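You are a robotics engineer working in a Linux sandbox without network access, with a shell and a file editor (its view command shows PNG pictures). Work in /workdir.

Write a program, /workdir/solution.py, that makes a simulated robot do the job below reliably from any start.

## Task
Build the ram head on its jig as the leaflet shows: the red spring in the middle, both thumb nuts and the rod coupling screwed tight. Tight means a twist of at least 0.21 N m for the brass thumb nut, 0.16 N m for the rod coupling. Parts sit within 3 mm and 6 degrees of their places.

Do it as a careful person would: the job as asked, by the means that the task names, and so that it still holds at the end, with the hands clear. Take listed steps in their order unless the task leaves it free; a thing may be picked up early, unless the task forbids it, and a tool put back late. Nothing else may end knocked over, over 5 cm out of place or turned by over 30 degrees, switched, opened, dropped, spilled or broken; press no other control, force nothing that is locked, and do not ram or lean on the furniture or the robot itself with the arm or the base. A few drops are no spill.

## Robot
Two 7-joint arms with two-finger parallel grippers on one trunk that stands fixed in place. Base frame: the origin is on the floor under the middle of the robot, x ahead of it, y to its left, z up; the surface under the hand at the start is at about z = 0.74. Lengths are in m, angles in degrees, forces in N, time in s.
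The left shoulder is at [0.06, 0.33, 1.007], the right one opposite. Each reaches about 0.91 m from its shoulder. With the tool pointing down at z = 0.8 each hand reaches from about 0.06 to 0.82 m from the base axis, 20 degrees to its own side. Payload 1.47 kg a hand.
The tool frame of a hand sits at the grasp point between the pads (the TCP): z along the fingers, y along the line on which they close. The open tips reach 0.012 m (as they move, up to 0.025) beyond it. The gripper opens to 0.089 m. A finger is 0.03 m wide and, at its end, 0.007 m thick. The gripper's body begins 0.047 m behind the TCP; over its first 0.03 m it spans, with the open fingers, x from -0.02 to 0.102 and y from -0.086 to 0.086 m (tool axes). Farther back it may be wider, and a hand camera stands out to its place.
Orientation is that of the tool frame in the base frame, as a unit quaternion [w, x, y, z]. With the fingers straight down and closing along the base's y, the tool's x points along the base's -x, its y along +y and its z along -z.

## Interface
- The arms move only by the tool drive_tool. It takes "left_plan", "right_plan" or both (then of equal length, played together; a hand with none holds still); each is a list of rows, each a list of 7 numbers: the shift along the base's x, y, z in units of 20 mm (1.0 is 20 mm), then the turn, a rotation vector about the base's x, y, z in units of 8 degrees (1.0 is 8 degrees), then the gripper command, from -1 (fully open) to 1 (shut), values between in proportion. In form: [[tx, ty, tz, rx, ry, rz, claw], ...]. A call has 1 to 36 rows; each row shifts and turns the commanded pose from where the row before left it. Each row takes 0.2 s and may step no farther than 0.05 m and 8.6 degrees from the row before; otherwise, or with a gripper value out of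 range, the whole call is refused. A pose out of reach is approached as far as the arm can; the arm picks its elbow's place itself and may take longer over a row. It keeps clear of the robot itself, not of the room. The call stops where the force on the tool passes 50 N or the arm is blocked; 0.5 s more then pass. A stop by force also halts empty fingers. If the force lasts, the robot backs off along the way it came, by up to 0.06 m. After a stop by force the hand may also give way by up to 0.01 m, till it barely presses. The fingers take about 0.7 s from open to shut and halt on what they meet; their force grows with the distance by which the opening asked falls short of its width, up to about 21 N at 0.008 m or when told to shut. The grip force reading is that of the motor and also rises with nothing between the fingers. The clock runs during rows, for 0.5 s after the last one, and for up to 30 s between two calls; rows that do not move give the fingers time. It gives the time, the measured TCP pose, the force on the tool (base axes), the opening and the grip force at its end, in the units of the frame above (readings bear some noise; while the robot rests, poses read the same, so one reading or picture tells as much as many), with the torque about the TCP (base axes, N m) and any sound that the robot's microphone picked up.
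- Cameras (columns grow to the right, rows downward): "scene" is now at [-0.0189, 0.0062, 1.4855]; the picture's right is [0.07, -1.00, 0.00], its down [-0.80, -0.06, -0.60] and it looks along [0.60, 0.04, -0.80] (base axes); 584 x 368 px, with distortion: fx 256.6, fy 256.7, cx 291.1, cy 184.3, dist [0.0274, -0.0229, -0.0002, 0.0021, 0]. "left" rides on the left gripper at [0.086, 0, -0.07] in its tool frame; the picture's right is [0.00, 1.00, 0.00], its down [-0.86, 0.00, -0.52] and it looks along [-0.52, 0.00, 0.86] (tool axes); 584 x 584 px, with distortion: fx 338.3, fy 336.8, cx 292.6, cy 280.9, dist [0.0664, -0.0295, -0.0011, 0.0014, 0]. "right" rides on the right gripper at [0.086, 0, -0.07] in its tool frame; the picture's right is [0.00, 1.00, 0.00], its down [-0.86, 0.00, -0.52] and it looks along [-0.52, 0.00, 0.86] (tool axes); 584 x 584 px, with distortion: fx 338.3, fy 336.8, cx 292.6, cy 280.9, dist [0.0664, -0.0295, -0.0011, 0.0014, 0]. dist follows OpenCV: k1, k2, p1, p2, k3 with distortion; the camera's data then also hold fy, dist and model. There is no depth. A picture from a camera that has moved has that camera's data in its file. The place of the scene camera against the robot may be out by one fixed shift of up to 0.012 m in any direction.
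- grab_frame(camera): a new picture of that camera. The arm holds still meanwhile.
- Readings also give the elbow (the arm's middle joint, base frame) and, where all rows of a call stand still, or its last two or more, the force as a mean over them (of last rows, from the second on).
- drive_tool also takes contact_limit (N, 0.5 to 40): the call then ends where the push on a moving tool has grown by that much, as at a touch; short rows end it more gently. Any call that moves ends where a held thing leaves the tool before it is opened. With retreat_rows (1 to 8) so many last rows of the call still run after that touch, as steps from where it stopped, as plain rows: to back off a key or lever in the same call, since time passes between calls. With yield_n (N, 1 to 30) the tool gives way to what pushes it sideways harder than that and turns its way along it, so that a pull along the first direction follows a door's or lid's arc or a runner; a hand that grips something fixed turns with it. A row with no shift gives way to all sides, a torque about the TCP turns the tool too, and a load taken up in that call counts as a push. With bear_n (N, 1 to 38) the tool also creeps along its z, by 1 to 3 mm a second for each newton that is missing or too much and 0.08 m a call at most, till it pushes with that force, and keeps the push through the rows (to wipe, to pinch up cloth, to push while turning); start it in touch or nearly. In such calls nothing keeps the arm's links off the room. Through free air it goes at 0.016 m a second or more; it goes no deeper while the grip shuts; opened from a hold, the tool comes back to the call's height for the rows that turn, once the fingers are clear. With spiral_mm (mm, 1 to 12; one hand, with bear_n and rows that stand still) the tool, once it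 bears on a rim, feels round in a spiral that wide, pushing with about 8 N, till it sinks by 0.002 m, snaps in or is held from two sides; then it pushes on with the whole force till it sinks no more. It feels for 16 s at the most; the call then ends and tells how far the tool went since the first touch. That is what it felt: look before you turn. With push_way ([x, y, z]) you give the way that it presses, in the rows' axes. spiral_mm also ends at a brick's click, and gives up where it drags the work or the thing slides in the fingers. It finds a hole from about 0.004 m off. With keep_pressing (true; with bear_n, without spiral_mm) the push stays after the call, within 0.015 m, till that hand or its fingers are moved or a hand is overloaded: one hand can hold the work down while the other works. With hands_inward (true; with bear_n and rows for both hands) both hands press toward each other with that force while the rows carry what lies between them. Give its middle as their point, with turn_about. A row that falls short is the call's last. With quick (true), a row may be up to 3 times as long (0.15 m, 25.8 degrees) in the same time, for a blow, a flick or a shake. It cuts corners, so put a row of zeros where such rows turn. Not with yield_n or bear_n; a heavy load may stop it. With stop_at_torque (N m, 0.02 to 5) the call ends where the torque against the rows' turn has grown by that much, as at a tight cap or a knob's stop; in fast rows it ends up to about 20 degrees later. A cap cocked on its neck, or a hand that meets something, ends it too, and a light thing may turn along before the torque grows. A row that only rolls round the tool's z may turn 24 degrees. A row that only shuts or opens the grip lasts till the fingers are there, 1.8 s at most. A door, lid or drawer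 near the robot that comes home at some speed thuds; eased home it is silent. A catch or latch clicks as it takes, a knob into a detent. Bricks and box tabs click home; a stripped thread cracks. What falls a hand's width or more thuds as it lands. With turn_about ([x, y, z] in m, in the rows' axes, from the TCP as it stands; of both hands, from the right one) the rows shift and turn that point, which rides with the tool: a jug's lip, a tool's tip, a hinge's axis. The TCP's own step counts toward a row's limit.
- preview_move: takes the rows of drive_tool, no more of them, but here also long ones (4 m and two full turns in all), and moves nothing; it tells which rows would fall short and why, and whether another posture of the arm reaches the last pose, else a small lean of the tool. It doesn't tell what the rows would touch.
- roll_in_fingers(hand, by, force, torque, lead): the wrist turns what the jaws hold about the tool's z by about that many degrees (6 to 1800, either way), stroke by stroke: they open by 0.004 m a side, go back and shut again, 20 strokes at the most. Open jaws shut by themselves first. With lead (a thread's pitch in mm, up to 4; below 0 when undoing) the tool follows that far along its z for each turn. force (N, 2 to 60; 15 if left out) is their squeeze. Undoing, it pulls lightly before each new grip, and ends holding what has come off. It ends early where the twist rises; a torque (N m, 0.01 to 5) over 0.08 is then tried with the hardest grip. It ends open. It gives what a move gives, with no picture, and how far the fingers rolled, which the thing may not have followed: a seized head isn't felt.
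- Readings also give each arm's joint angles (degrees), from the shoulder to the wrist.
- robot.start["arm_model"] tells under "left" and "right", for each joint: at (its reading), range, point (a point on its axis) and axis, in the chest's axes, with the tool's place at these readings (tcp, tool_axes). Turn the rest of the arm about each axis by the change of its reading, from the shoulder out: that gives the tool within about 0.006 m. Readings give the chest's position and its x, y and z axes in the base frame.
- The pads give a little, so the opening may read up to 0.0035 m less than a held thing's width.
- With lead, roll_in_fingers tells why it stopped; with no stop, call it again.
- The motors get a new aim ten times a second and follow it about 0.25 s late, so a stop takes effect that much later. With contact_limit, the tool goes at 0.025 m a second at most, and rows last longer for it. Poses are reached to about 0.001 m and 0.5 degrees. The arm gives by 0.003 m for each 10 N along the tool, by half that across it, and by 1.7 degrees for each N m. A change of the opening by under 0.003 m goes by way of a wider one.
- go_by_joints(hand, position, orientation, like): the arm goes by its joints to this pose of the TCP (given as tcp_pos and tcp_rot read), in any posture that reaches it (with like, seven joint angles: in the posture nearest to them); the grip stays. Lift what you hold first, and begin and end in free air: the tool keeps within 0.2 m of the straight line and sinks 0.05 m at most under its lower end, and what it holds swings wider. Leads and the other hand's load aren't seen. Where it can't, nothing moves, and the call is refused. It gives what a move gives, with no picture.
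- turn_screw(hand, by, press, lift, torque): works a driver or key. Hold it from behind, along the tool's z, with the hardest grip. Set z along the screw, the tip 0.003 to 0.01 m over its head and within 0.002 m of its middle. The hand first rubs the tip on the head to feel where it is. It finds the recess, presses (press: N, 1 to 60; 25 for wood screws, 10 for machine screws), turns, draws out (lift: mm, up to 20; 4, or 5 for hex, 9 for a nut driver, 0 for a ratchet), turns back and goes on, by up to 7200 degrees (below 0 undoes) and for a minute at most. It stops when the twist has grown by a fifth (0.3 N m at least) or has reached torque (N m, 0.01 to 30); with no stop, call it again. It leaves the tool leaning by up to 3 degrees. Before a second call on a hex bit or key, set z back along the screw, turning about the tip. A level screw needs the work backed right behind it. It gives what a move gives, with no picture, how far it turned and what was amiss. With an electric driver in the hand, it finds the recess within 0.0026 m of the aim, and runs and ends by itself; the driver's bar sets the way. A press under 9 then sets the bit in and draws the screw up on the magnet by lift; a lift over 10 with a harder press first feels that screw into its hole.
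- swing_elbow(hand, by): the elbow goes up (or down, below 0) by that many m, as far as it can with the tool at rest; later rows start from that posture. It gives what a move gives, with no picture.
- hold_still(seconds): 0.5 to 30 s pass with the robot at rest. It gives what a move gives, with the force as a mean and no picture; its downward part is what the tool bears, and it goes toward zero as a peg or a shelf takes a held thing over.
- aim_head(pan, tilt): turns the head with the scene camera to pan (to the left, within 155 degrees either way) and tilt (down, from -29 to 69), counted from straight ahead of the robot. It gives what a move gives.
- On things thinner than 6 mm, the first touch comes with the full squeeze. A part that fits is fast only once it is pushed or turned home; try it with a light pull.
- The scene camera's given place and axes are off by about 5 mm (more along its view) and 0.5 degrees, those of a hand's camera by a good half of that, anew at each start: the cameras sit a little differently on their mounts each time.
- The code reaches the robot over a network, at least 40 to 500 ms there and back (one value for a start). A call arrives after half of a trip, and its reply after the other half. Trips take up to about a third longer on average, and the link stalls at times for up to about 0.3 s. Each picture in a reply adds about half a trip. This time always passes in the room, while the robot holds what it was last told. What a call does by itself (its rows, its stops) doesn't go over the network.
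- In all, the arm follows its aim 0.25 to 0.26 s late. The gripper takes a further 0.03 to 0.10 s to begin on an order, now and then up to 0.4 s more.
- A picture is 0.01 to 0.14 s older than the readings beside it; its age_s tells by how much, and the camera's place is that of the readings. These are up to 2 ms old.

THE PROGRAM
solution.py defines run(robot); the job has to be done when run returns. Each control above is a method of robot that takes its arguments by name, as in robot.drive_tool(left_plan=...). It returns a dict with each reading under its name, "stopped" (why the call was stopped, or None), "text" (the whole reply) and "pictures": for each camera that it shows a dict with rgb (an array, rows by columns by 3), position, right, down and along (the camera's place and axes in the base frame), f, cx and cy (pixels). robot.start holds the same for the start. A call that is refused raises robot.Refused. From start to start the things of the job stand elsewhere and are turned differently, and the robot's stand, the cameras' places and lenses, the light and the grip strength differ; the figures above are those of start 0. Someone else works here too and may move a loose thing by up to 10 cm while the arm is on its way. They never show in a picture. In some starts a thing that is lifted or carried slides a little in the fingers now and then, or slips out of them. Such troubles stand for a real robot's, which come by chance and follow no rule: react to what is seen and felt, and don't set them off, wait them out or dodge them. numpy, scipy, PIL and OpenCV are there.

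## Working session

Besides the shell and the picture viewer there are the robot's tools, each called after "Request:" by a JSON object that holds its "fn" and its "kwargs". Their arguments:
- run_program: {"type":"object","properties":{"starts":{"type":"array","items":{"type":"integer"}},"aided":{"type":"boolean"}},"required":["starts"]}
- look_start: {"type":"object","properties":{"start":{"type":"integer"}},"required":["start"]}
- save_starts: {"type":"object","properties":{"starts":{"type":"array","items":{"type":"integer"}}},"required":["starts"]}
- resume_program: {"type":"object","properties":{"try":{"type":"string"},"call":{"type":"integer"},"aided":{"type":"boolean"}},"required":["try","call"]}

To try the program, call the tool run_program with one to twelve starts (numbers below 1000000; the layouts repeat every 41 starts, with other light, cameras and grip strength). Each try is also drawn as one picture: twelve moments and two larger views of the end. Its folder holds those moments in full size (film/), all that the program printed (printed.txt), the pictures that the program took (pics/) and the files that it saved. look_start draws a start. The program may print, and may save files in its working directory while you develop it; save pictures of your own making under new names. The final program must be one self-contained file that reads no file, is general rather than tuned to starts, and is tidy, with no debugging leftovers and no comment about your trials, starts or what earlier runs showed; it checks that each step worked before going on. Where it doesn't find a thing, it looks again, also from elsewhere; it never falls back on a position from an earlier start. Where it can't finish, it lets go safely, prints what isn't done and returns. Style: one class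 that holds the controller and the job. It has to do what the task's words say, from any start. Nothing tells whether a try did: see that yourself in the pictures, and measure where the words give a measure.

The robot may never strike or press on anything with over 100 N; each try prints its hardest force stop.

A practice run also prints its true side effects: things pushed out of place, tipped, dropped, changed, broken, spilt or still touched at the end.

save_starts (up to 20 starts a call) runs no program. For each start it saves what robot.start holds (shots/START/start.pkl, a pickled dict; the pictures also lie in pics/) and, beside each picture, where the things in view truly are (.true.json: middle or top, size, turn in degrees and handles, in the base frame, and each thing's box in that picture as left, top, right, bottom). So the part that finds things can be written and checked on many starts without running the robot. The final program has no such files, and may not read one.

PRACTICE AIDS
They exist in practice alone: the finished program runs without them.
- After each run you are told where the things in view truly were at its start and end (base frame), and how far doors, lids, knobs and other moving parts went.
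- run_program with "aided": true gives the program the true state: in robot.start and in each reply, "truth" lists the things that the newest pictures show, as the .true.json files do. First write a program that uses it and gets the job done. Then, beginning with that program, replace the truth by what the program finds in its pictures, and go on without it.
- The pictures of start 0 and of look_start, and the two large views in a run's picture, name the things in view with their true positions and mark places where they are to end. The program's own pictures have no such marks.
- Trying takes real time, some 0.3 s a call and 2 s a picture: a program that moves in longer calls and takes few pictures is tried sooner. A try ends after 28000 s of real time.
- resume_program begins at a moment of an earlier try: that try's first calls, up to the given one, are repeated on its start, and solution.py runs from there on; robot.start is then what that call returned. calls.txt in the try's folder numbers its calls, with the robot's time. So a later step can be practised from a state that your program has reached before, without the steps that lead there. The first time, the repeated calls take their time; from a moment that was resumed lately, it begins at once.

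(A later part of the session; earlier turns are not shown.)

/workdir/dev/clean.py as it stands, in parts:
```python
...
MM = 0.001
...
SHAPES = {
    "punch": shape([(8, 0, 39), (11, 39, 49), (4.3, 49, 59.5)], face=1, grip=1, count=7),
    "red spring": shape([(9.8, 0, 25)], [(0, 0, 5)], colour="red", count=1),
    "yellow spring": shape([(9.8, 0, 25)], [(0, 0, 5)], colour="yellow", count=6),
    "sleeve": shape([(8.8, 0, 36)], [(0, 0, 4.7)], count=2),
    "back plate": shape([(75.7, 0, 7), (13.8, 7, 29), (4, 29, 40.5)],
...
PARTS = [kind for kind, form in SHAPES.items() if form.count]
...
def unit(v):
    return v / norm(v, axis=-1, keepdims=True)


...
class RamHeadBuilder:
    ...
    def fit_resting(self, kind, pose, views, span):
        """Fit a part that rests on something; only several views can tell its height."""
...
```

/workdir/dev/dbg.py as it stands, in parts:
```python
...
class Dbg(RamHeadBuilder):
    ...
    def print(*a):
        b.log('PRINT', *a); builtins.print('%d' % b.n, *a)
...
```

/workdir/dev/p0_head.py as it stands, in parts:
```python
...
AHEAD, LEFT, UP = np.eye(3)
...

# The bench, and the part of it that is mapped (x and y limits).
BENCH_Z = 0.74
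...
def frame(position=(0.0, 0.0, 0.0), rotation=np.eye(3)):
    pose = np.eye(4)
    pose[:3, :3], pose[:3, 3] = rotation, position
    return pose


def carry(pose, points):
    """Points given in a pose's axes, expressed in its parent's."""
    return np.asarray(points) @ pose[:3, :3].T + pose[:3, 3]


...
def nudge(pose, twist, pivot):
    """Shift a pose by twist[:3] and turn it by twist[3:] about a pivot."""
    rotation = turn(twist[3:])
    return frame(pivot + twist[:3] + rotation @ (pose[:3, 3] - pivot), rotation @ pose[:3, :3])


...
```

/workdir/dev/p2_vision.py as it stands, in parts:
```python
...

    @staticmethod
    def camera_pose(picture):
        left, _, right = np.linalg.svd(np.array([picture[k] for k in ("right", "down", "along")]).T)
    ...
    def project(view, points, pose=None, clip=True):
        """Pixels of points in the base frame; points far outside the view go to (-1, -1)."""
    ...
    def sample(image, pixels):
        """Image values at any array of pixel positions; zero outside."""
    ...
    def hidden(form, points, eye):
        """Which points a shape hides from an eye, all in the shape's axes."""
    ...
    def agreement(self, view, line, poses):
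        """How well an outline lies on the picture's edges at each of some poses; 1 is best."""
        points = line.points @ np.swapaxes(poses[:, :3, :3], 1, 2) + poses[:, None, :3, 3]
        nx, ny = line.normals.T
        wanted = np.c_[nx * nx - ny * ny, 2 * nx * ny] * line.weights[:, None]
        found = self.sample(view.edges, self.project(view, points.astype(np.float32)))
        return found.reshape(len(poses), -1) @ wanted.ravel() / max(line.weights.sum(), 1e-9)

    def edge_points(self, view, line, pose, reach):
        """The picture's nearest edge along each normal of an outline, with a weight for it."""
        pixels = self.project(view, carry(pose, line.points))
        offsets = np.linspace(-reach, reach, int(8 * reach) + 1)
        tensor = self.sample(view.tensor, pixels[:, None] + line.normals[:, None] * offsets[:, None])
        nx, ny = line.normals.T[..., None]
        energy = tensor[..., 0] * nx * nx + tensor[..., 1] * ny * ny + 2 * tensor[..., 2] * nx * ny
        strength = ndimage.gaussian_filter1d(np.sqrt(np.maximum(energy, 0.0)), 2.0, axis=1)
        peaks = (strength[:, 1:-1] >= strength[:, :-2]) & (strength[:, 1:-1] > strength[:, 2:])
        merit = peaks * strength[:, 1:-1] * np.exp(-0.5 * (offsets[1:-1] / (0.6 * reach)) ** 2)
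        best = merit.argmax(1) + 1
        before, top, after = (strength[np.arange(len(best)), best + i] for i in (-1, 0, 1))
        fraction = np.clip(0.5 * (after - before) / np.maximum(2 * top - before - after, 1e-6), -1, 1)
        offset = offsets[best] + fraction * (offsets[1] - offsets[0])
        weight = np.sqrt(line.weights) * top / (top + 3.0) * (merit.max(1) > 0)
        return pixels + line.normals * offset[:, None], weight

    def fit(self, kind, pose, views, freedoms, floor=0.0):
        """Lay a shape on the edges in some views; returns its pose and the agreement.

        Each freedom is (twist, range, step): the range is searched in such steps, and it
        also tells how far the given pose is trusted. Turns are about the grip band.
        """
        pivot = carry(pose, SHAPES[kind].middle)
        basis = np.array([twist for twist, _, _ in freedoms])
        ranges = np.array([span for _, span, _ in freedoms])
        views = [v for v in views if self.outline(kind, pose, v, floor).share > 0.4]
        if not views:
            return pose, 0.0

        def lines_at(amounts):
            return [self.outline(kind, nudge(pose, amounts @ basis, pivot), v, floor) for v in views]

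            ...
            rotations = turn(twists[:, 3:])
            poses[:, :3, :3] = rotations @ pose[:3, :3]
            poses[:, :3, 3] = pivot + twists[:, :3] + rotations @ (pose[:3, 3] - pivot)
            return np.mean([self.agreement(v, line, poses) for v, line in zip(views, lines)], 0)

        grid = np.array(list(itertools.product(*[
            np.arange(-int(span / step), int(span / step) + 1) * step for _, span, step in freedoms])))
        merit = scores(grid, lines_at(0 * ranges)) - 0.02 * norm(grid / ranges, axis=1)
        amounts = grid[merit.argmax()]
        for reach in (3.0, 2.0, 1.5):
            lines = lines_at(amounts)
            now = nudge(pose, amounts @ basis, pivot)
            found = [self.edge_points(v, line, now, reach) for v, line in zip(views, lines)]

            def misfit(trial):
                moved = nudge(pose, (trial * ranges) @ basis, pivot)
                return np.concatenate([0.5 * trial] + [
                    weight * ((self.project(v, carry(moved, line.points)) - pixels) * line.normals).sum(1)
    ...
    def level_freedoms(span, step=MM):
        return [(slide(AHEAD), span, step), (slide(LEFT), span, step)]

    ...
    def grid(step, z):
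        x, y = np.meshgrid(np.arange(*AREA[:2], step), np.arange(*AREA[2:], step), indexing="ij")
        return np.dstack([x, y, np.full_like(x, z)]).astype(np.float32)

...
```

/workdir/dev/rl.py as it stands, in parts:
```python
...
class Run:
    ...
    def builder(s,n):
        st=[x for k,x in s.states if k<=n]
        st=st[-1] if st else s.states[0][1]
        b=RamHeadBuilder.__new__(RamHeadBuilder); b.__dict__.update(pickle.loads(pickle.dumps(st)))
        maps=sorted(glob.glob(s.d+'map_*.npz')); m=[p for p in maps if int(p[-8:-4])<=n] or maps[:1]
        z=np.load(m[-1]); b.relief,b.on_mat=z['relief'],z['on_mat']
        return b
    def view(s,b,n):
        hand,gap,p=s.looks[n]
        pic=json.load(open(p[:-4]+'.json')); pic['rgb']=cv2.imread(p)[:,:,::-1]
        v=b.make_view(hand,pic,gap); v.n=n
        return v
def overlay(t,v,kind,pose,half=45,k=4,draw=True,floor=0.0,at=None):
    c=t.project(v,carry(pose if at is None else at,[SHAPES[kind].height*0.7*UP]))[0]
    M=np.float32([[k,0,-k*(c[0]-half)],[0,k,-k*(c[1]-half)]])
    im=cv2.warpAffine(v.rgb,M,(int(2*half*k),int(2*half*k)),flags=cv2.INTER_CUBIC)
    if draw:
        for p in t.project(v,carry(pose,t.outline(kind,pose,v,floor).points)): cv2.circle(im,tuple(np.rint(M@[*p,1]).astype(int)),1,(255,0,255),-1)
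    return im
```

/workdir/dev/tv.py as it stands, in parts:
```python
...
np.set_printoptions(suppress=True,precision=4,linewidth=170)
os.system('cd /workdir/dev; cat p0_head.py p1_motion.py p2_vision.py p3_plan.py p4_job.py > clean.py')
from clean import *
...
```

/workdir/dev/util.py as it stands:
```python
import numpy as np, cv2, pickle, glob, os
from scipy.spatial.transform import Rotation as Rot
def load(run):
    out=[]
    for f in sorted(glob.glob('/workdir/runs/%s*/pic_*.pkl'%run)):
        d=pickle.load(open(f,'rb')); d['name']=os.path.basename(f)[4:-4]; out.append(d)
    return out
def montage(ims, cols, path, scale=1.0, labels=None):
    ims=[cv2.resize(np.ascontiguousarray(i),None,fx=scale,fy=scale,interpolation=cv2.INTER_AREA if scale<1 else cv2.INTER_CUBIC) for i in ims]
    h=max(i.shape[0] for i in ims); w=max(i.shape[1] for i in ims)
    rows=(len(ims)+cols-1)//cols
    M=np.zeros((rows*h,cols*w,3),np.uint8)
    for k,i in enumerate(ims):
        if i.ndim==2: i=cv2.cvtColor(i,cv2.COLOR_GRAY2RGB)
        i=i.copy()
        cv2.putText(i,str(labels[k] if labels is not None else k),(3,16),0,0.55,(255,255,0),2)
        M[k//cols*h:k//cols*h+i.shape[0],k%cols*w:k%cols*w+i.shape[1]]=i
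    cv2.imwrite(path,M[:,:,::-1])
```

```bash
cd /workdir/runs; awk '($1>=138 && $1<=147) || ($1>=197 && $1<=226) || ($1>=514 && $1<=520)' 010_start2/log.txt | grep -v '   part' | cut -c1-300 | sed 's/stopped in row//'; echo; awk '($1>=69 && $1<=90)' 010_start14/log.txt | cut -c1-260; cat 010_start0/printed.txt | tail -30
```

```text
 138  276.1     . drive left 10  [0.7111 0.452  0.8697] [110.    0.3   0.2]  gap 0.0359 F [0.0, -0.3, 1.3] J [-35, 51, 40, 68, -32, 72, -66]  
 140  277.3   look left gap 0.0359
 140  277.3   HOVER punch score 0.53 col 1.00 shift [-0.6  0.1  0. ] TRUE ram punch err [-0.1  0.8 -0.7] tilt 0
 141  280.2     . drive left 3 {'contact_limit': 6} [0.7096 0.4512 0.8241] [110.    0.1   0.1]  gap 0.0359 F [-0.5, 0.3, 0.5] J [-35, 53, 39, 71, -33, 66, -64]  
 142  281.6     . drive left 1 {'contact_limit': 6} [0.71   0.4514 0.8055] [110.   -0.3  -0.2]  gap 0.0359 F [-0.2, 0.5, 0.9] J [-35, 55, 40, 72, -36, 65, -63]  
 143  282.7     . drive left 1  [0.7099 0.4515 0.8056] [110.   -0.3  -0.2]  gap 0.0222 F [0.3, 0.2, 0.3] J [-35, 55, 40, 72, -36, 65, -63]  
 144  285.4     . drive left 4  [0.7103 0.4517 0.8821] [110.   -0.3  -0.2]  gap 0.0 F [0.3, 0.6, 0.4] J [-35, 50, 41, 68, -32, 73, -65] STOP  4 (left hand): the held thing left the tool; the commanded pose is now the measured one 
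 144  285.4 PRINT Setback: the part slipped out of the fingers
 146  286.6   look left gap 0.0
 146  286.6   SEEN punch score 0.00 col 0.00 d [0. 0. 0.] NONE TRUE ram punch err [ 0.1  0.4 -0.7] tilt 0
 146  286.6   SEEN punch score 0.00 col 0.00 d [0. 0. 0.] NONE TRUE ram punch err [-0.4  0.4 -0.7] tilt 0
 146  286.6   SEEN punch score 0.00 col 0.00 d [0. 0. 0.] NONE TRUE ram punch err [-0.2  0.3 -0.7] tilt 0
 147  292.0     . drive left 18  [0.6442 0.0934 0.9432] [238.2  -0.3  -0. ]  gap 0.0887 F [0.5, 0.2, -0.1] J [3, 36, 27, 74, -16, 73, 89]  
 197  398.4     . drive left 3 {'contact_limit': 6} [0.5719 0.1662 0.8266] [159.9   2.9  -0.2]  gap 0.0357 F [-0.2, -0.7, 0.0] J [-133, -24, 149, 114, 18, 43, -15]  
 198  399.9     . drive left 2 {'contact_limit': 6} [0.5723 0.1671 0.806 ] [159.9   2.8  -0.1]  gap 0.0357 F [-0.6, 0.5, 0.2] J [-134, -27, 150, 114, 20, 41, -16]  
 199  402.4     . drive left 1  [0.5735 0.1661 0.806 ] [159.9   3.4  -0.4]  gap 0.0223 F [-0.6, 1.0, 2.0] J [-135, -26, 152, 115, 19, 40, -15]  
 200  403.9     . drive left 4  [0.5728 0.1659 0.8768] [159.8   3.3  -0.4] foot [-132.7   94.3   70.8] gap 0.0223 F [-0.1, 0.1, -1.3] J [-130, -20, 146, 112, 14, 49, -12]  
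 201  405.9     . drive left 6  [0.7058 0.0742 0.9293] [140.2   3.6   0.4] foot [ -0.8   0.3 123.3] gap 0.0223 F [0.7, -0.3, -0.1] J [-144, -52, 148, 52, 27, 79, -29]  
 203  407.1   look left gap 0.0223
 203  407.1   HOLD punch score 0.35 d [-3.8  0.   5.1] a [ 0.   0.4 -0. ] SLID prior TRUE ram punch err [-1.6  2.1 -1. ] tilt 2
 204  408.3     . drive left 1  [0.7095 0.0705 0.9351] [139.8   2.6   0. ] foot [ -0.2  -0.3 123.8] gap 0.0223 F [0.2, 0.3, -1.1] J [-146, -55, 148, 45, 27, 83, -28]  
 205  411.0     . drive left 3 {'contact_limit': 5} [0.7096 0.0712 0.8854] [139.9   2.7  -0. ] foot [ 0.1  0.4 74.1] gap 0.0223 F [-0.3, 0.8, -0.3] J [-143, -56, 147, 54, 29, 75, -30]  
 206  412.1     . drive left 1 {'contact_limit': 5} [0.7098 0.07   0.8791] [140.2   2.9  -0.1] foot [ 0.5 -0.9 67.8] gap 0.0223 F [0.1, 0.7, 3.8] J [-142, -56, 147, 54, 29, 74, -30]  
 207  413.5     . drive left 1 {'contact_limit': 8} [0.7102 0.0688 0.8785] [140.2   3.3   0.1] foot [ 1.2 -2.7 67.2] gap 0.0223 F [-0.5, 0.7, 0.5] J [-142, -56, 146, 55, 30, 73, -30] STOP  1 (left hand): the force on the tool changed by as much as was asked; the commanded pose now lies
 208  414.7     . drive left 3 {'contact_limit': 4} [0.7098 0.0696 0.8786] [140.1   3.   -0.2] foot [ 0.7 -1.2 67.3] gap 0.0223 F [0.3, 0.0, -0.1] J [-142, -56, 146, 55, 30, 74, -30] STOP  1 (left hand): the force on the tool changed by as much as was asked; the commanded pose now lies
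 209  416.1     . drive left 1 {'contact_limit': 8} [0.71   0.0702 0.8785] [140.    3.4  -0.1] foot [ 1.2 -1.1 67.2] gap 0.0223 F [0.8, -0.2, 0.9] J [-141, -55, 146, 56, 30, 73, -31] STOP  1 (left hand): the force on the tool changed by as much as was asked; the commanded pose now lies
 210  417.2     . drive left 3 {'contact_limit': 4} [0.71   0.0692 0.8787] [140.    2.6  -0.1] foot [ 0.5 -1.5 67.4] gap 0.0223 F [0.3, 0.2, 1.1] J [-142, -56, 145, 54, 30, 74, -30] STOP  1 (left hand): the force on the tool changed by as much as was asked; the commanded pose now lies 
 211  418.6     . drive left 1 {'contact_limit': 8} [0.7103 0.0703 0.8787] [139.9   3.2  -0.3] foot [ 1.5 -0.6 67.4] gap 0.0223 F [-1.2, -0.3, 1.4] J [-141, -56, 145, 55, 31, 74, -31] STOP  1 (left hand): the force on the tool changed by as much as was asked; the commanded pose now lie
 212  419.8     . drive left 3 {'contact_limit': 4} [0.7103 0.0698 0.8787] [140.3   3.2  -0.3] foot [ 1.5 -1.1 67.4] gap 0.0223 F [-0.3, -1.4, 0.9] J [-141, -56, 144, 55, 31, 74, -30] STOP  1 (left hand): the force on the tool changed by as much as was asked; the commanded pose now lie
 213  421.1     . drive left 1 {'contact_limit': 8} [0.7099 0.0701 0.8786] [140.2   3.5  -0.2] foot [ 1.3 -1.2 67.3] gap 0.0223 F [1.3, 0.6, 1.0] J [-141, -56, 144, 56, 32, 73, -31] STOP  1 (left hand): the force on the tool changed by as much as was asked; the commanded pose now lies 
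 214  422.2     . drive left 3 {'contact_limit': 4} [0.71   0.0694 0.8787] [140.2   2.9  -0.2] foot [ 0.8 -1.4 67.4] gap 0.0223 F [-0.1, -0.1, 0.5] J [-141, -57, 144, 54, 32, 75, -30] STOP  1 (left hand): the force on the tool changed by as much as was asked; the commanded pose now lie
 215  423.6     . drive left 1 {'contact_limit': 8} [0.7104 0.0694 0.8785] [140.1   3.1  -0.2] foot [ 1.4 -1.6 67.2] gap 0.0223 F [0.9, 0.3, 1.0] J [-141, -56, 143, 55, 32, 74, -31] STOP  1 (left hand): the force on the tool changed by as much as was asked; the commanded pose now lies 
 216  424.7     . drive left 3 {'contact_limit': 4} [0.71   0.0691 0.8786] [140.1   3.1  -0.2] foot [ 1.  -1.9 67.3] gap 0.0223 F [1.1, -0.3, 0.9] J [-140, -56, 143, 55, 32, 74, -31] STOP  1 (left hand): the force on the tool changed by as much as was asked; the commanded pose now lies
 217  426.1     . drive left 1 {'contact_limit': 8} [0.7097 0.0694 0.8786] [140.    3.5  -0.3] foot [ 1.3 -1.8 67.3] gap 0.0223 F [-0.6, 0.3, 0.0] J [-140, -56, 142, 56, 33, 73, -32] STOP  1 (left hand): the force on the tool changed by as much as was asked; the commanded pose now lies
 218  427.2     . drive left 3 {'contact_limit': 4} [0.7096 0.0694 0.8787] [139.9   3.   -0. ] foot [ 0.4 -1.7 67.4] gap 0.0223 F [-0.3, -0.6, 1.5] J [-140, -57, 142, 55, 33, 75, -32] STOP  1 (left hand): the force on the tool changed by as much as was asked; the commanded pose now lie
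 219  428.6     . drive left 1 {'contact_limit': 8} [0.7108 0.0689 0.8782] [140.2   3.1  -0.3] foot [ 1.9 -2.  66.9] gap 0.0215 F [0.9, -0.4, 1.6] J [-140, -57, 142, 54, 34, 75, -31] STOP  1 (left hand): the force on the tool changed by as much as was asked; the commanded pose now lies
 220  429.7     . drive left 3 {'contact_limit': 4} [0.7103 0.0692 0.8777] [140.2   3.   -0.2] foot [ 1.2 -1.7 66.4] gap 0.0215 F [0.6, -1.2, 0.9] J [-140, -57, 142, 54, 34, 75, -31] STOP  1 (left hand): the force on the tool changed by as much as was asked; the commanded pose now lies
 221  431.1     . drive left 1 {'contact_limit': 8} [0.7092 0.0707 0.8778] [140.1   3.1  -0.4] foot [ 0.4 -0.1 66.5] gap 0.0215 F [-0.2, -0.3, 1.4] J [-139, -56, 141, 56, 34, 74, -32] STOP  1 (left hand): the force on the tool changed by as much as was asked; the commanded pose now lie
 222  432.4     . drive left 3 {'contact_limit': 4} [0.71   0.0703 0.8767] [140.1   2.6  -0.1] foot [ 0.5 -0.4 65.4] gap 0.0215 F [0.3, 0.3, -0.6] J [-140, -58, 141, 54, 34, 75, -32] STOP  1 (left hand): the force on the tool changed by as much as was asked; the commanded pose now lies
 223  433.5     . drive left 1 {'contact_limit': 8} [0.7085 0.0713 0.8673] [140.1   2.6  -0.1] foot [-1.   0.6 56. ] gap 0.0215 F [-1.0, 1.4, 0.1] J [-139, -58, 141, 56, 35, 74, -32]  
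 224  435.2     . drive left 3 {'contact_limit': 4} [0.7093 0.0712 0.8527] [140.1   2.8  -0. ] foot [-0.1  0.3 41.4] gap 0.0215 F [-1.1, 0.0, -0.4] J [-139, -58, 141, 57, 36, 72, -33] STOP  2 (left hand): the force on the tool changed by as much as was asked; the commanded pose now lie
 225  444.8     . drive left 3 {'bear_n': 7, 'spiral_mm': 4, 'push_way': [0, 0, -1]} [0.7032 0.0616 0.8381] [140.1   2.3  -0.5] foot [-6.4 -8.5 26.8] gap 0.0215 F [-0.8, -1.0, 1.4] J [-137, -60, 140, 58, 37, 71, -32] STOP  3 (left hand): it sank and bears again, or is held from two sid
 225  444.8   INSERT punch False calls 21 rest [-6.4 -8.5 13.8]
 225  444.8 PRINT Setback: the punch would not go down at its place
 226  446.4     . drive left 3  [0.7037 0.0623 0.8821] [140.1   2.2  -0.4] foot [-6.  -7.7 70.8] gap 0.0215 F [0.2, 0.5, -1.0] J [-138, -58, 138, 54, 36, 77, -31]  
 514 1025.3   look left gap 0.022
 514 1025.3   HOLD punch score 0.35 d [-5.4  0.   5.5] a [-0.  -2.2 -0. ] SLID prior TRUE ram punch err [-0.  -1.  -0.9] tilt 1
 515 1026.8     . drive left 1  [0.7055 0.0817 0.9355] [290.4  -2.3   0.3] foot [ -0.4   1.3 124.6] gap 0.022 F [-0.7, -0.1, -1.6] J [-138, -60, 125, 46, 47, 88, 116]  
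 516 1029.5     . drive left 3 {'contact_limit': 5} [0.7062 0.0798 0.8855] [290.4  -2.3   0.3] foot [ 0.3 -0.6 74.6] gap 0.022 F [0.2, -0.5, -0.9] J [-136, -61, 128, 54, 46, 81, 114]  
 517 1030.9     . drive left 1 {'contact_limit': 5} [0.7057 0.0802 0.8788] [289.8  -2.3   0.3] foot [-0.3 -0.2 67.9] gap 0.022 F [1.2, -0.2, -1.2] J [-135, -61, 128, 55, 46, 80, 113] STOP  1 (left hand): the force on the tool changed by as much as was asked; the commanded pose now lies
 517 1030.9   INSERT punch False calls 2 rest [-0.3 -0.2 54.9]
 517 1030.9 PRINT Setback: the punch would not go down at its place
 518 1032.1     . drive left 1  [0.7056 0.0804 0.8814] [289.9  -2.3   0.2] foot [-0.5 -0.1 70.5] gap 0.022 F [0.8, -0.3, -1.2] J [-135, -61, 127, 55, 46, 80, 113]  
 519 1039.5     . drive left 36  [ 0.4533 -0.0817  0.885 ] [43.6 -2.3 -0.1]  gap 0.0002 F [-0.3, -1.3, 0.4] J [-106, -27, 149, 100, 13, 58, -98] STOP  34 (left hand): the held thing left the tool; the commanded pose is now the measured one 
 519 1039.5 PRINT Setback: the part slipped out of the fingers

  69  149.0     . drive right 1  [0.4436 0.0034 0.8054] [-9.9  0.   0. ]  gap 0.0219 F [0.6, -0.4, 0.3] J [-19, 46, 68, 116, -52, 57, -95]  
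  70  150.5     . drive right 4  [0.4447 0.003  0.8767] [-9.9 -0.  -0.1] foot [-164.7   32.4   71.3] gap 0.0219 F [0.1, 0.0, -0.6] J [-25, 41, 77, 113, -45, 65, -99]  
  71  152.4     . drive right 6  [ 0.6081 -0.0293  0.9306] [-29.8   0.1   0.2] foot [ -1.2   0.5 125.2] gap 0.0219 F [0.6, -0.3, -1.0] J [-10, 49, 63, 76, -43, 80, -99]  
  73  153.5   look right gap 0.0219
  73  153.5   HOLD punch score 0.40 d [-4.   0.   5.1] a [ 0.  -0.8 -0. ] SLID prior TRUE ram punch err [ 0.1 -0.4  0.6] tilt 1
  74  154.6     . drive right 1  [ 0.607  -0.0278  0.9349] [-29.8   0.4  -0.1] foot [  1.1  -0.5 124.3] gap 0.0219 F [-0.2, 0.5, -1.0] J [-10, 49, 63, 75, -43, 81, -99]  
  75  157.9     . drive right 3 {'contact_limit': 5} [ 0.6067 -0.0267  0.8851] [-29.8   0.4  -0.1] foot [ 0.8  0.6 74.5] gap 0.0219 F [-0.2, -0.2, -1.5] J [-10, 52, 61, 80, -45, 75, -98]  
  76  158.9     . drive right 1 {'contact_limit': 5} [ 0.6067 -0.0275  0.8743] [-29.8   0.4  -0.1] foot [ 0.8 -0.2 63.7] gap 0.0219 F [0.1, 0.1, -1.0] J [-10, 52, 60, 80, -45, 74, -97]  
  77  159.8     . drive right 1 {'contact_limit': 8} [ 0.6054 -0.0272  0.8656] [-29.8   0.4  -0.1] foot [-0.5  0.1 55. ] gap 0.0219 F [0.6, 0.0, -1.1] J [-10, 52, 60, 81, -46, 73, -97]  
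  78  161.2     . drive right 3 {'contact_limit': 4} [ 0.606 -0.027  0.857] [-29.8   0.4  -0.1] foot [ 0.1  0.3 46.4] gap 0.0219 F [-0.3, 0.9, 0.6] J [-11, 54, 61, 82, -47, 72, -96] STOP stopped in row 2 (right hand): the force on the tool changed by as much a
  79  162.3     . drive right 2 {'contact_limit': 8} [ 0.6063 -0.0271  0.8568] [-29.8   0.4  -0.1] foot [ 0.4  0.2 46.2] gap 0.0219 F [-0.3, -1.1, 0.2] J [-11, 54, 60, 82, -47, 72, -96] STOP stopped in row 1 (right hand): the force on the tool changed by as mu
  80  163.4     . drive right 2 {'contact_limit': 8} [ 0.607  -0.027   0.8569] [-29.8   0.4  -0.1] foot [ 1.1  0.3 46.3] gap 0.0219 F [0.6, 0.5, 1.0] J [-10, 54, 60, 81, -47, 72, -97] STOP stopped in row 1 (right hand): the force on the tool changed by as much
  81  164.4     . drive right 1 {'contact_limit': 8} [ 0.6041 -0.0273  0.8647] [-29.8   0.4  -0.1] foot [-1.8  0.  54.1] gap 0.0219 F [0.6, 0.2, -0.1] J [-11, 53, 61, 82, -46, 73, -97]  
  82  165.7     . drive right 3 {'contact_limit': 4} [ 0.6053 -0.0267  0.8569] [-29.8   0.5  -0. ] foot [-0.5  0.8 46.3] gap 0.0219 F [0.0, 0.5, 0.0] J [-11, 53, 60, 82, -47, 72, -96] STOP stopped in row 2 (right hand): the force on the tool changed by as much
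  83  166.8     . drive right 2 {'contact_limit': 8} [ 0.6052 -0.0276  0.8568] [-29.8   0.4  -0.1] foot [-0.7 -0.3 46.2] gap 0.0219 F [-0.5, -0.5, 0.5] J [-11, 53, 60, 82, -46, 72, -97] STOP stopped in row 1 (right hand): the force on the tool changed by as mu
  84  168.0     . drive right 2 {'contact_limit': 8} [ 0.6057 -0.0272  0.8567] [-29.8   0.4  -0.1] foot [-0.2  0.1 46.1] gap 0.0219 F [0.0, 0.3, 0.3] J [-10, 53, 60, 82, -46, 72, -97] STOP stopped in row 1 (right hand): the force on the tool changed by as much
  85  168.9     . drive right 1 {'contact_limit': 8} [ 0.6036 -0.0276  0.8656] [-29.8   0.4  -0.1] foot [-2.3 -0.3 55. ] gap 0.0219 F [0.1, 0.3, -0.1] J [-11, 52, 60, 82, -46, 72, -97]  
  86  170.3     . drive right 3 {'contact_limit': 4} [ 0.6045 -0.0268  0.8566] [-29.8   0.4  -0.1] foot [-1.4  0.5 46. ] gap 0.0219 F [0.0, 1.5, 1.0] J [-10, 53, 59, 82, -46, 72, -97] STOP stopped in row 2 (right hand): the force on the tool changed by as much
  87  171.5     . drive right 2 {'contact_limit': 8} [ 0.6047 -0.0266  0.8566] [-29.8   0.4  -0.1] foot [-1.2  0.7 46. ] gap 0.0219 F [1.0, -0.4, 0.7] J [-10, 53, 59, 82, -46, 72, -97] STOP stopped in row 1 (right hand): the force on the tool changed by as muc
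  88  172.6     . drive right 2 {'contact_limit': 8} [ 0.6042 -0.0267  0.8568] [-29.7   0.3   0.1] foot [-1.4  0.7 46.3] gap 0.0219 F [-0.7, 0.8, 0.5] J [-10, 52, 59, 83, -46, 71, -97] STOP stopped in row 1 (right hand): the force on the tool changed by as muc
  89  173.6     . drive right 1 {'contact_limit': 8} [ 0.6062 -0.0287  0.865 ] [-30.3   0.8  -0.2] foot [-0.1 -1.3 54.4] gap 0.0219 F [-0.4, -0.8, -1.1] J [-10, 52, 59, 81, -45, 73, -97]  
  90  174.9     . drive right 3 {'contact_limit': 4} [ 0.6073 -0.0275  0.8567] [-30.3   0.8  -0.2] foot [ 1.  -0.1 46.1] gap 0.0219 F [-0.2, -0.7, 0.6] J [-10, 53, 58, 81, -45, 72, -97] STOP stopped in row 2 (right hand): the force on the tool changed by as mu
91 Setback: a part is not seen on its seat
152 Setback: the punch would not go down at its place
207 Setback: the punch has slid too far in the fingers
208 Setback: the part slipped out of the fingers
269 Setback: the punch would not go down at its place
337 Setback: the punch would not go down at its place
395 Setback: the punch would not go down at its place
462 Setback: the punch has slid too far in the fingers
521 Setback: the punch would not go down at its place
579 Setback: the punch would not go down at its place
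583 Setback: the punch has slid too far in the fingers
594 Not done: punch (not fitted), punch (not fitted), punch (not fitted), punch (not fitted), punch (not fitted), punch (not fitted), punch (not fitted), red spring (not fitted), yellow spring (not fitted), yellow spring (not fitted), yellow spring (not fitted), yellow spring (not fitted), yellow spring (not fitted), yellow spring (not fitted), sleeve (not fitted), sleeve (not fitted), back plate (not fitted), thumb nut (not fitted), thumb nut (not fitted), coupling (not fitted).
```

```bash
cd /workdir/dev; cat > a2.py <<'EOF'
from rl import *
# close crops of every kind
ims=[];L=[]
for name in ('010_start0','010_start14','010_start2'):
    r=Run(name); b=r.builder(63)
    V={}
    cams={n:json.load(open(p[:-4]+'.json')) for n,(h,g,p) in r.looks.items()}
    for kind in PARTS[1:]:
        c=[]
        for p in b.loose:
            if p.kind!=kind: continue
            for n,cam in cams.items():
                d=p.pose[:3,3]-cam['position']; 
                if unit(d)@cam['along']>0.85: c.append((norm(d),n,p))
        c.sort(key=lambda x:x[0]); k=0
        for d,n,p in c:
            v=r.view(b,n)
            pose,s=b.fit_resting(kind,p.pose,[v],3*MM)
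            if s<0.3: continue
            half=max(SHAPES[kind].radius*1.3,0.025)/d*338*1.1
            ims+=[overlay(b,v,kind,pose,half,105/half,False),overlay(b,v,kind,pose,half,105/half)]; L+=['%s %.2f'%(kind[:5],d),'%.2f'%s]; k+=1
            if k>=(1 if kind in('red spring','back plate') else 2)-0: break
montage(ims,10,'/tmp/a.png',0.95,L)
EOF
python3 a2.py
```

```text
(no output)
```

View /tmp/a.png

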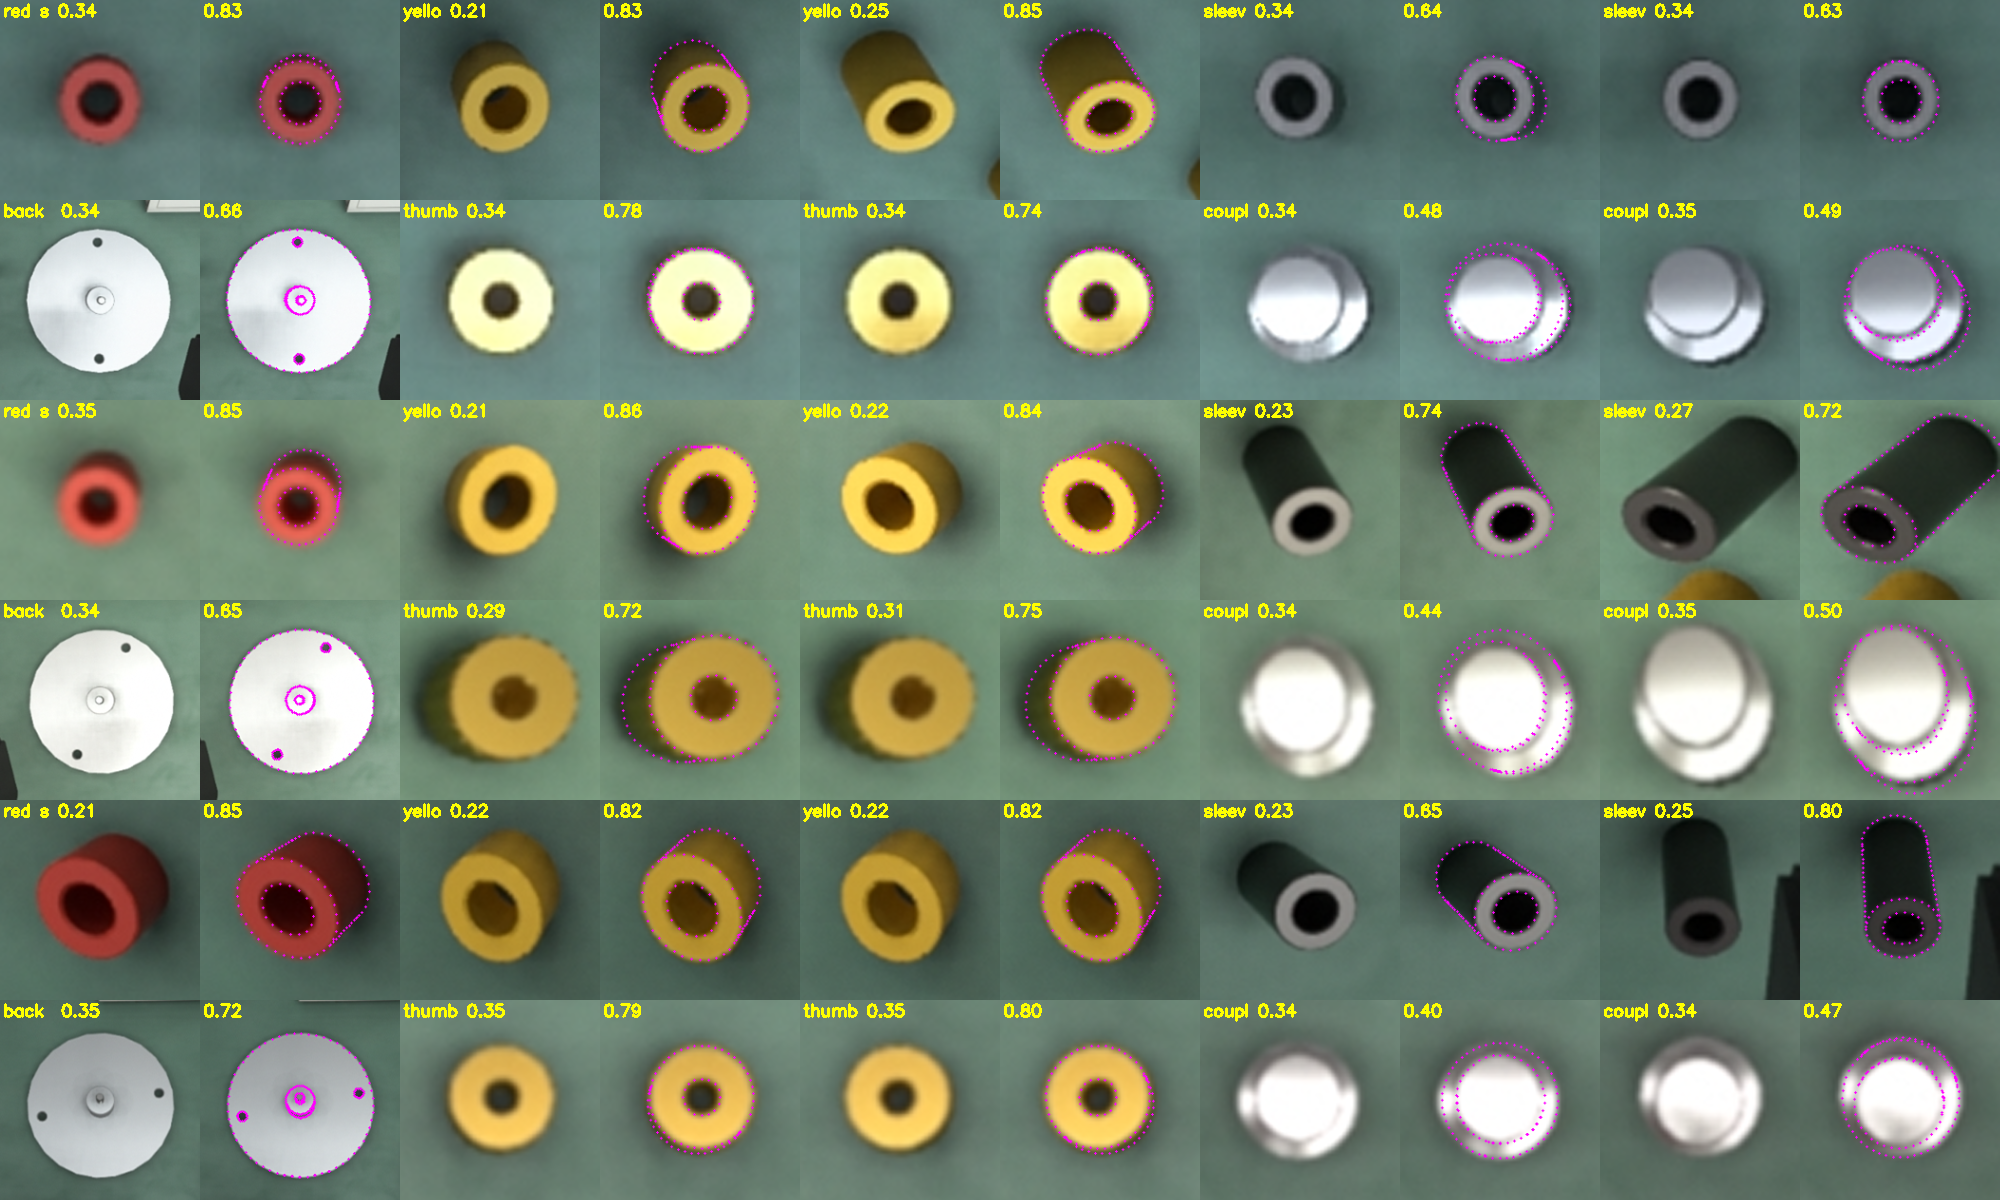

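```bash
cd /workdir/dev; cp -r . /workdir/dev_bak010 2>/dev/null; python3 - <<'EOF'
import re
s=open('p2_vision.py').read()
a=s.index('        amounts = grid[merit.argmax()]\n'); b=s.index('    @staticmethod\n    def level_freedoms')
s=s[:a]+'''        spread = np.r_[ranges / 2, SIZE_DOUBT]
        state = np.r_[grid[merit.argmax()], 0.0] / spread

        def placed(trial):
            """The shape's pose, with its size changed by the last of the amounts."""
            *amounts, swell = trial * spread
            sizing = frame(-swell * middle, (1 + swell) * np.eye(3))
            return nudge(pose, amounts @ basis, pivot) @ sizing

        for reach in (3.0, 2.0, 1.5):
            lines = lines_at((state * spread)[:-1])
            found = [self.edge_points(v, line, placed(state), reach) for v, line in zip(views, lines)]
            misfit, *moved = (np.concatenate([
                ((self.project(v, carry(placed(trial), line.points)) - pixels) * line.normals).sum(1)
                for v, line, (pixels, _) in zip(views, lines, found)])
                for trial in [state, *(state + 0.01 * np.eye(len(state)))])
            slopes, step = (moved - misfit) / 0.01, 0 * state
            trust = np.concatenate([EDGE_TRUST * weight / (line.weights.sum() + 1e-9)
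                                    for line, (_, weight) in zip(lines, found)])
            for _ in range(6):
                pull = slopes * trust / (1 + ((misfit + step @ slopes) / 0.6) ** 2)
                step = -np.linalg.solve(pull @ slopes.T + np.eye(len(state)), pull @ misfit + state)
            state = state + step
        amounts = (state * spread)[:-1]
        return nudge(pose, amounts @ basis, pivot), float(np.mean([
            self.agreement(v, line, placed(state)[None])[0] for v, line in zip(views, lines_at(amounts))]))

'''+s[b:]
s=s.replace("        pivot = carry(pose, SHAPES[kind].middle)\n        basis","        middle = SHAPES[kind].middle\n        pivot = carry(pose, middle)\n        basis")
s=s.replace("weight = np.sqrt(line.weights) * top / (top + 3.0) * (merit.max(1) > 0)","weight = line.weights * (top / (top + 3.0)) ** 2 * (merit.max(1) > 0)")
open('p2_vision.py','w').write(s)
s=open('p0_head.py').read()
s=s.replace("# The bench, and the part of it","# Fitting: by what share a shape may look too large or small, and the weight of a whole\n# outline in one picture (per square pixel) against what was known before.\nSIZE_DOUBT, EDGE_TRUST = 0.025, 80.0\n\n# The bench, and the part of it")
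open('p0_head.py','w').write(s)
EOF
cat > prof.py <<'EOF'
from rl import *
import rl
# radial edge profiles of each model circle, with the true height
def true_pose(nt):
    kind=nt['kind']; c=carry(nt['before'],SHAPES[kind].height/2*UP)
    n=min(nt['truth'],key=lambda a:norm(np.array(a['centre'])-c))
    return n
kind=sys.argv[1]; form=SHAPES[kind]
data=[]
for name in sys.argv[2:]:
    r=Run(name)
    for nt in r.notes:
        if nt['kind']!=kind or nt['tag']=='hold' or nt['score']<0.3: continue
        n=true_pose(nt)
        if n['tilt']>2: continue
        b=r.builder(nt['n']); v=r.view(b,nt['n'])
        pose=frame(np.array(n['centre'])-form.height/2*UP,nt['before'][:3,:3])
        if nt['tag']=='hover': pose[2,3]=nt['before'][2,3]
        floor=0 if nt['tag']=='hover' else pose[2,3]+form.face[2]-12*MM
        pose,s=b.fit(kind,pose,[v],b.level_freedoms(3*MM),floor)
        if s>0.3: data.append((b,v,pose,floor))
        if len(data)>70: break
print(len(data))
# map of edge energy over (r,z) in part axes, using only visible points
R=np.arange(1,form.radius/MM+2.01,0.25 if form.radius<0.03 else 0.5)*MM; Z=np.arange(-2,form.height/MM+3,0.5)*MM
ang=np.linspace(0,2*np.pi,36,endpoint=False)
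A=np.zeros((len(Z),len(R))); N=A.copy()
rr,zz=np.meshgrid(R,Z)
for b,v,pose,floor in data:
    P=np.stack([rr[...,None]*np.cos(ang),rr[...,None]*np.sin(ang),zz[...,None]+0*ang],-1).reshape(-1,3)
    T=np.stack([-np.sin(ang),np.cos(ang),0*ang],-1)[None].repeat(rr.size,0).reshape(-1,3)
    px=b.project(v,carry(pose,P)); al=unit(b.project(v,carry(pose,P+1e-4*T))-px+1e-12); nx,ny=al[:,1],-al[:,0]
    e=b.sample(v.edges,px); val=e[:,0]*(nx*nx-ny*ny)+e[:,1]*2*nx*ny
    small=Record(body=form.body-np.array([1.2,-0.0,1.2])*MM)
    vis=~b.hidden(small,P,carry(inv(pose),v.pose[:3,3]))&(b.sample(v.free,px)>0)&(carry(pose,P)[:,2]>floor)
    A+=(val*vis).reshape(len(Z),len(R),-1).sum(2); N+=vis.reshape(len(Z),len(R),-1).sum(2)
A/=N+0.1*N.max()
from scipy import ndimage as nd
pk=np.argwhere((A==nd.maximum_filter(A,5))&(A>0.15))
for i,j in sorted(pk,key=lambda p:-A[tuple(p)])[:14]: print('r %.2f z %.1f  %.2f'%(R[j]/MM,Z[i]/MM,A[i,j]))
im=cv2.applyColorMap((np.clip(A,0,1)*255).astype(np.uint8),cv2.COLORMAP_TURBO)
k=3; im=cv2.resize(im,None,fx=k*(2 if form.radius>0.03 else 1)*1.0,fy=2*k,interpolation=cv2.INTER_NEAREST)
for r_,z0,z1 in form.body:
    for z in (z0,z1): cv2.circle(im,(int(((r_-R[0])/(0.25*MM)+0.5)*k),int(((z-Z[0])/(0.5*MM)+0.5)*2*k)),4,(255,255,255),1)
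cv2.imwrite('/tmp/prof_%s.png'%kind.replace(' ','_'),im[::-1])
EOF
time python3 prof.py punch 010_start0 010_start14 010_start2
```

```text
71
r 10.75 z 49.0  0.67
r 2.75 z 59.0  0.61
r 4.50 z 49.5  0.54
r 9.75 z 46.0  0.50
r 8.00 z 3.0  0.43
r 11.00 z 39.0  0.39
r 4.75 z 56.0  0.38
r 6.25 z -2.0  0.34
r 7.50 z 55.5  0.21
r 8.00 z 10.0  0.20
r 3.00 z 51.5  0.20
r 7.75 z 50.5  0.15
real	0m27.642s
user	0m25.796s
sys	0m11.876s
```

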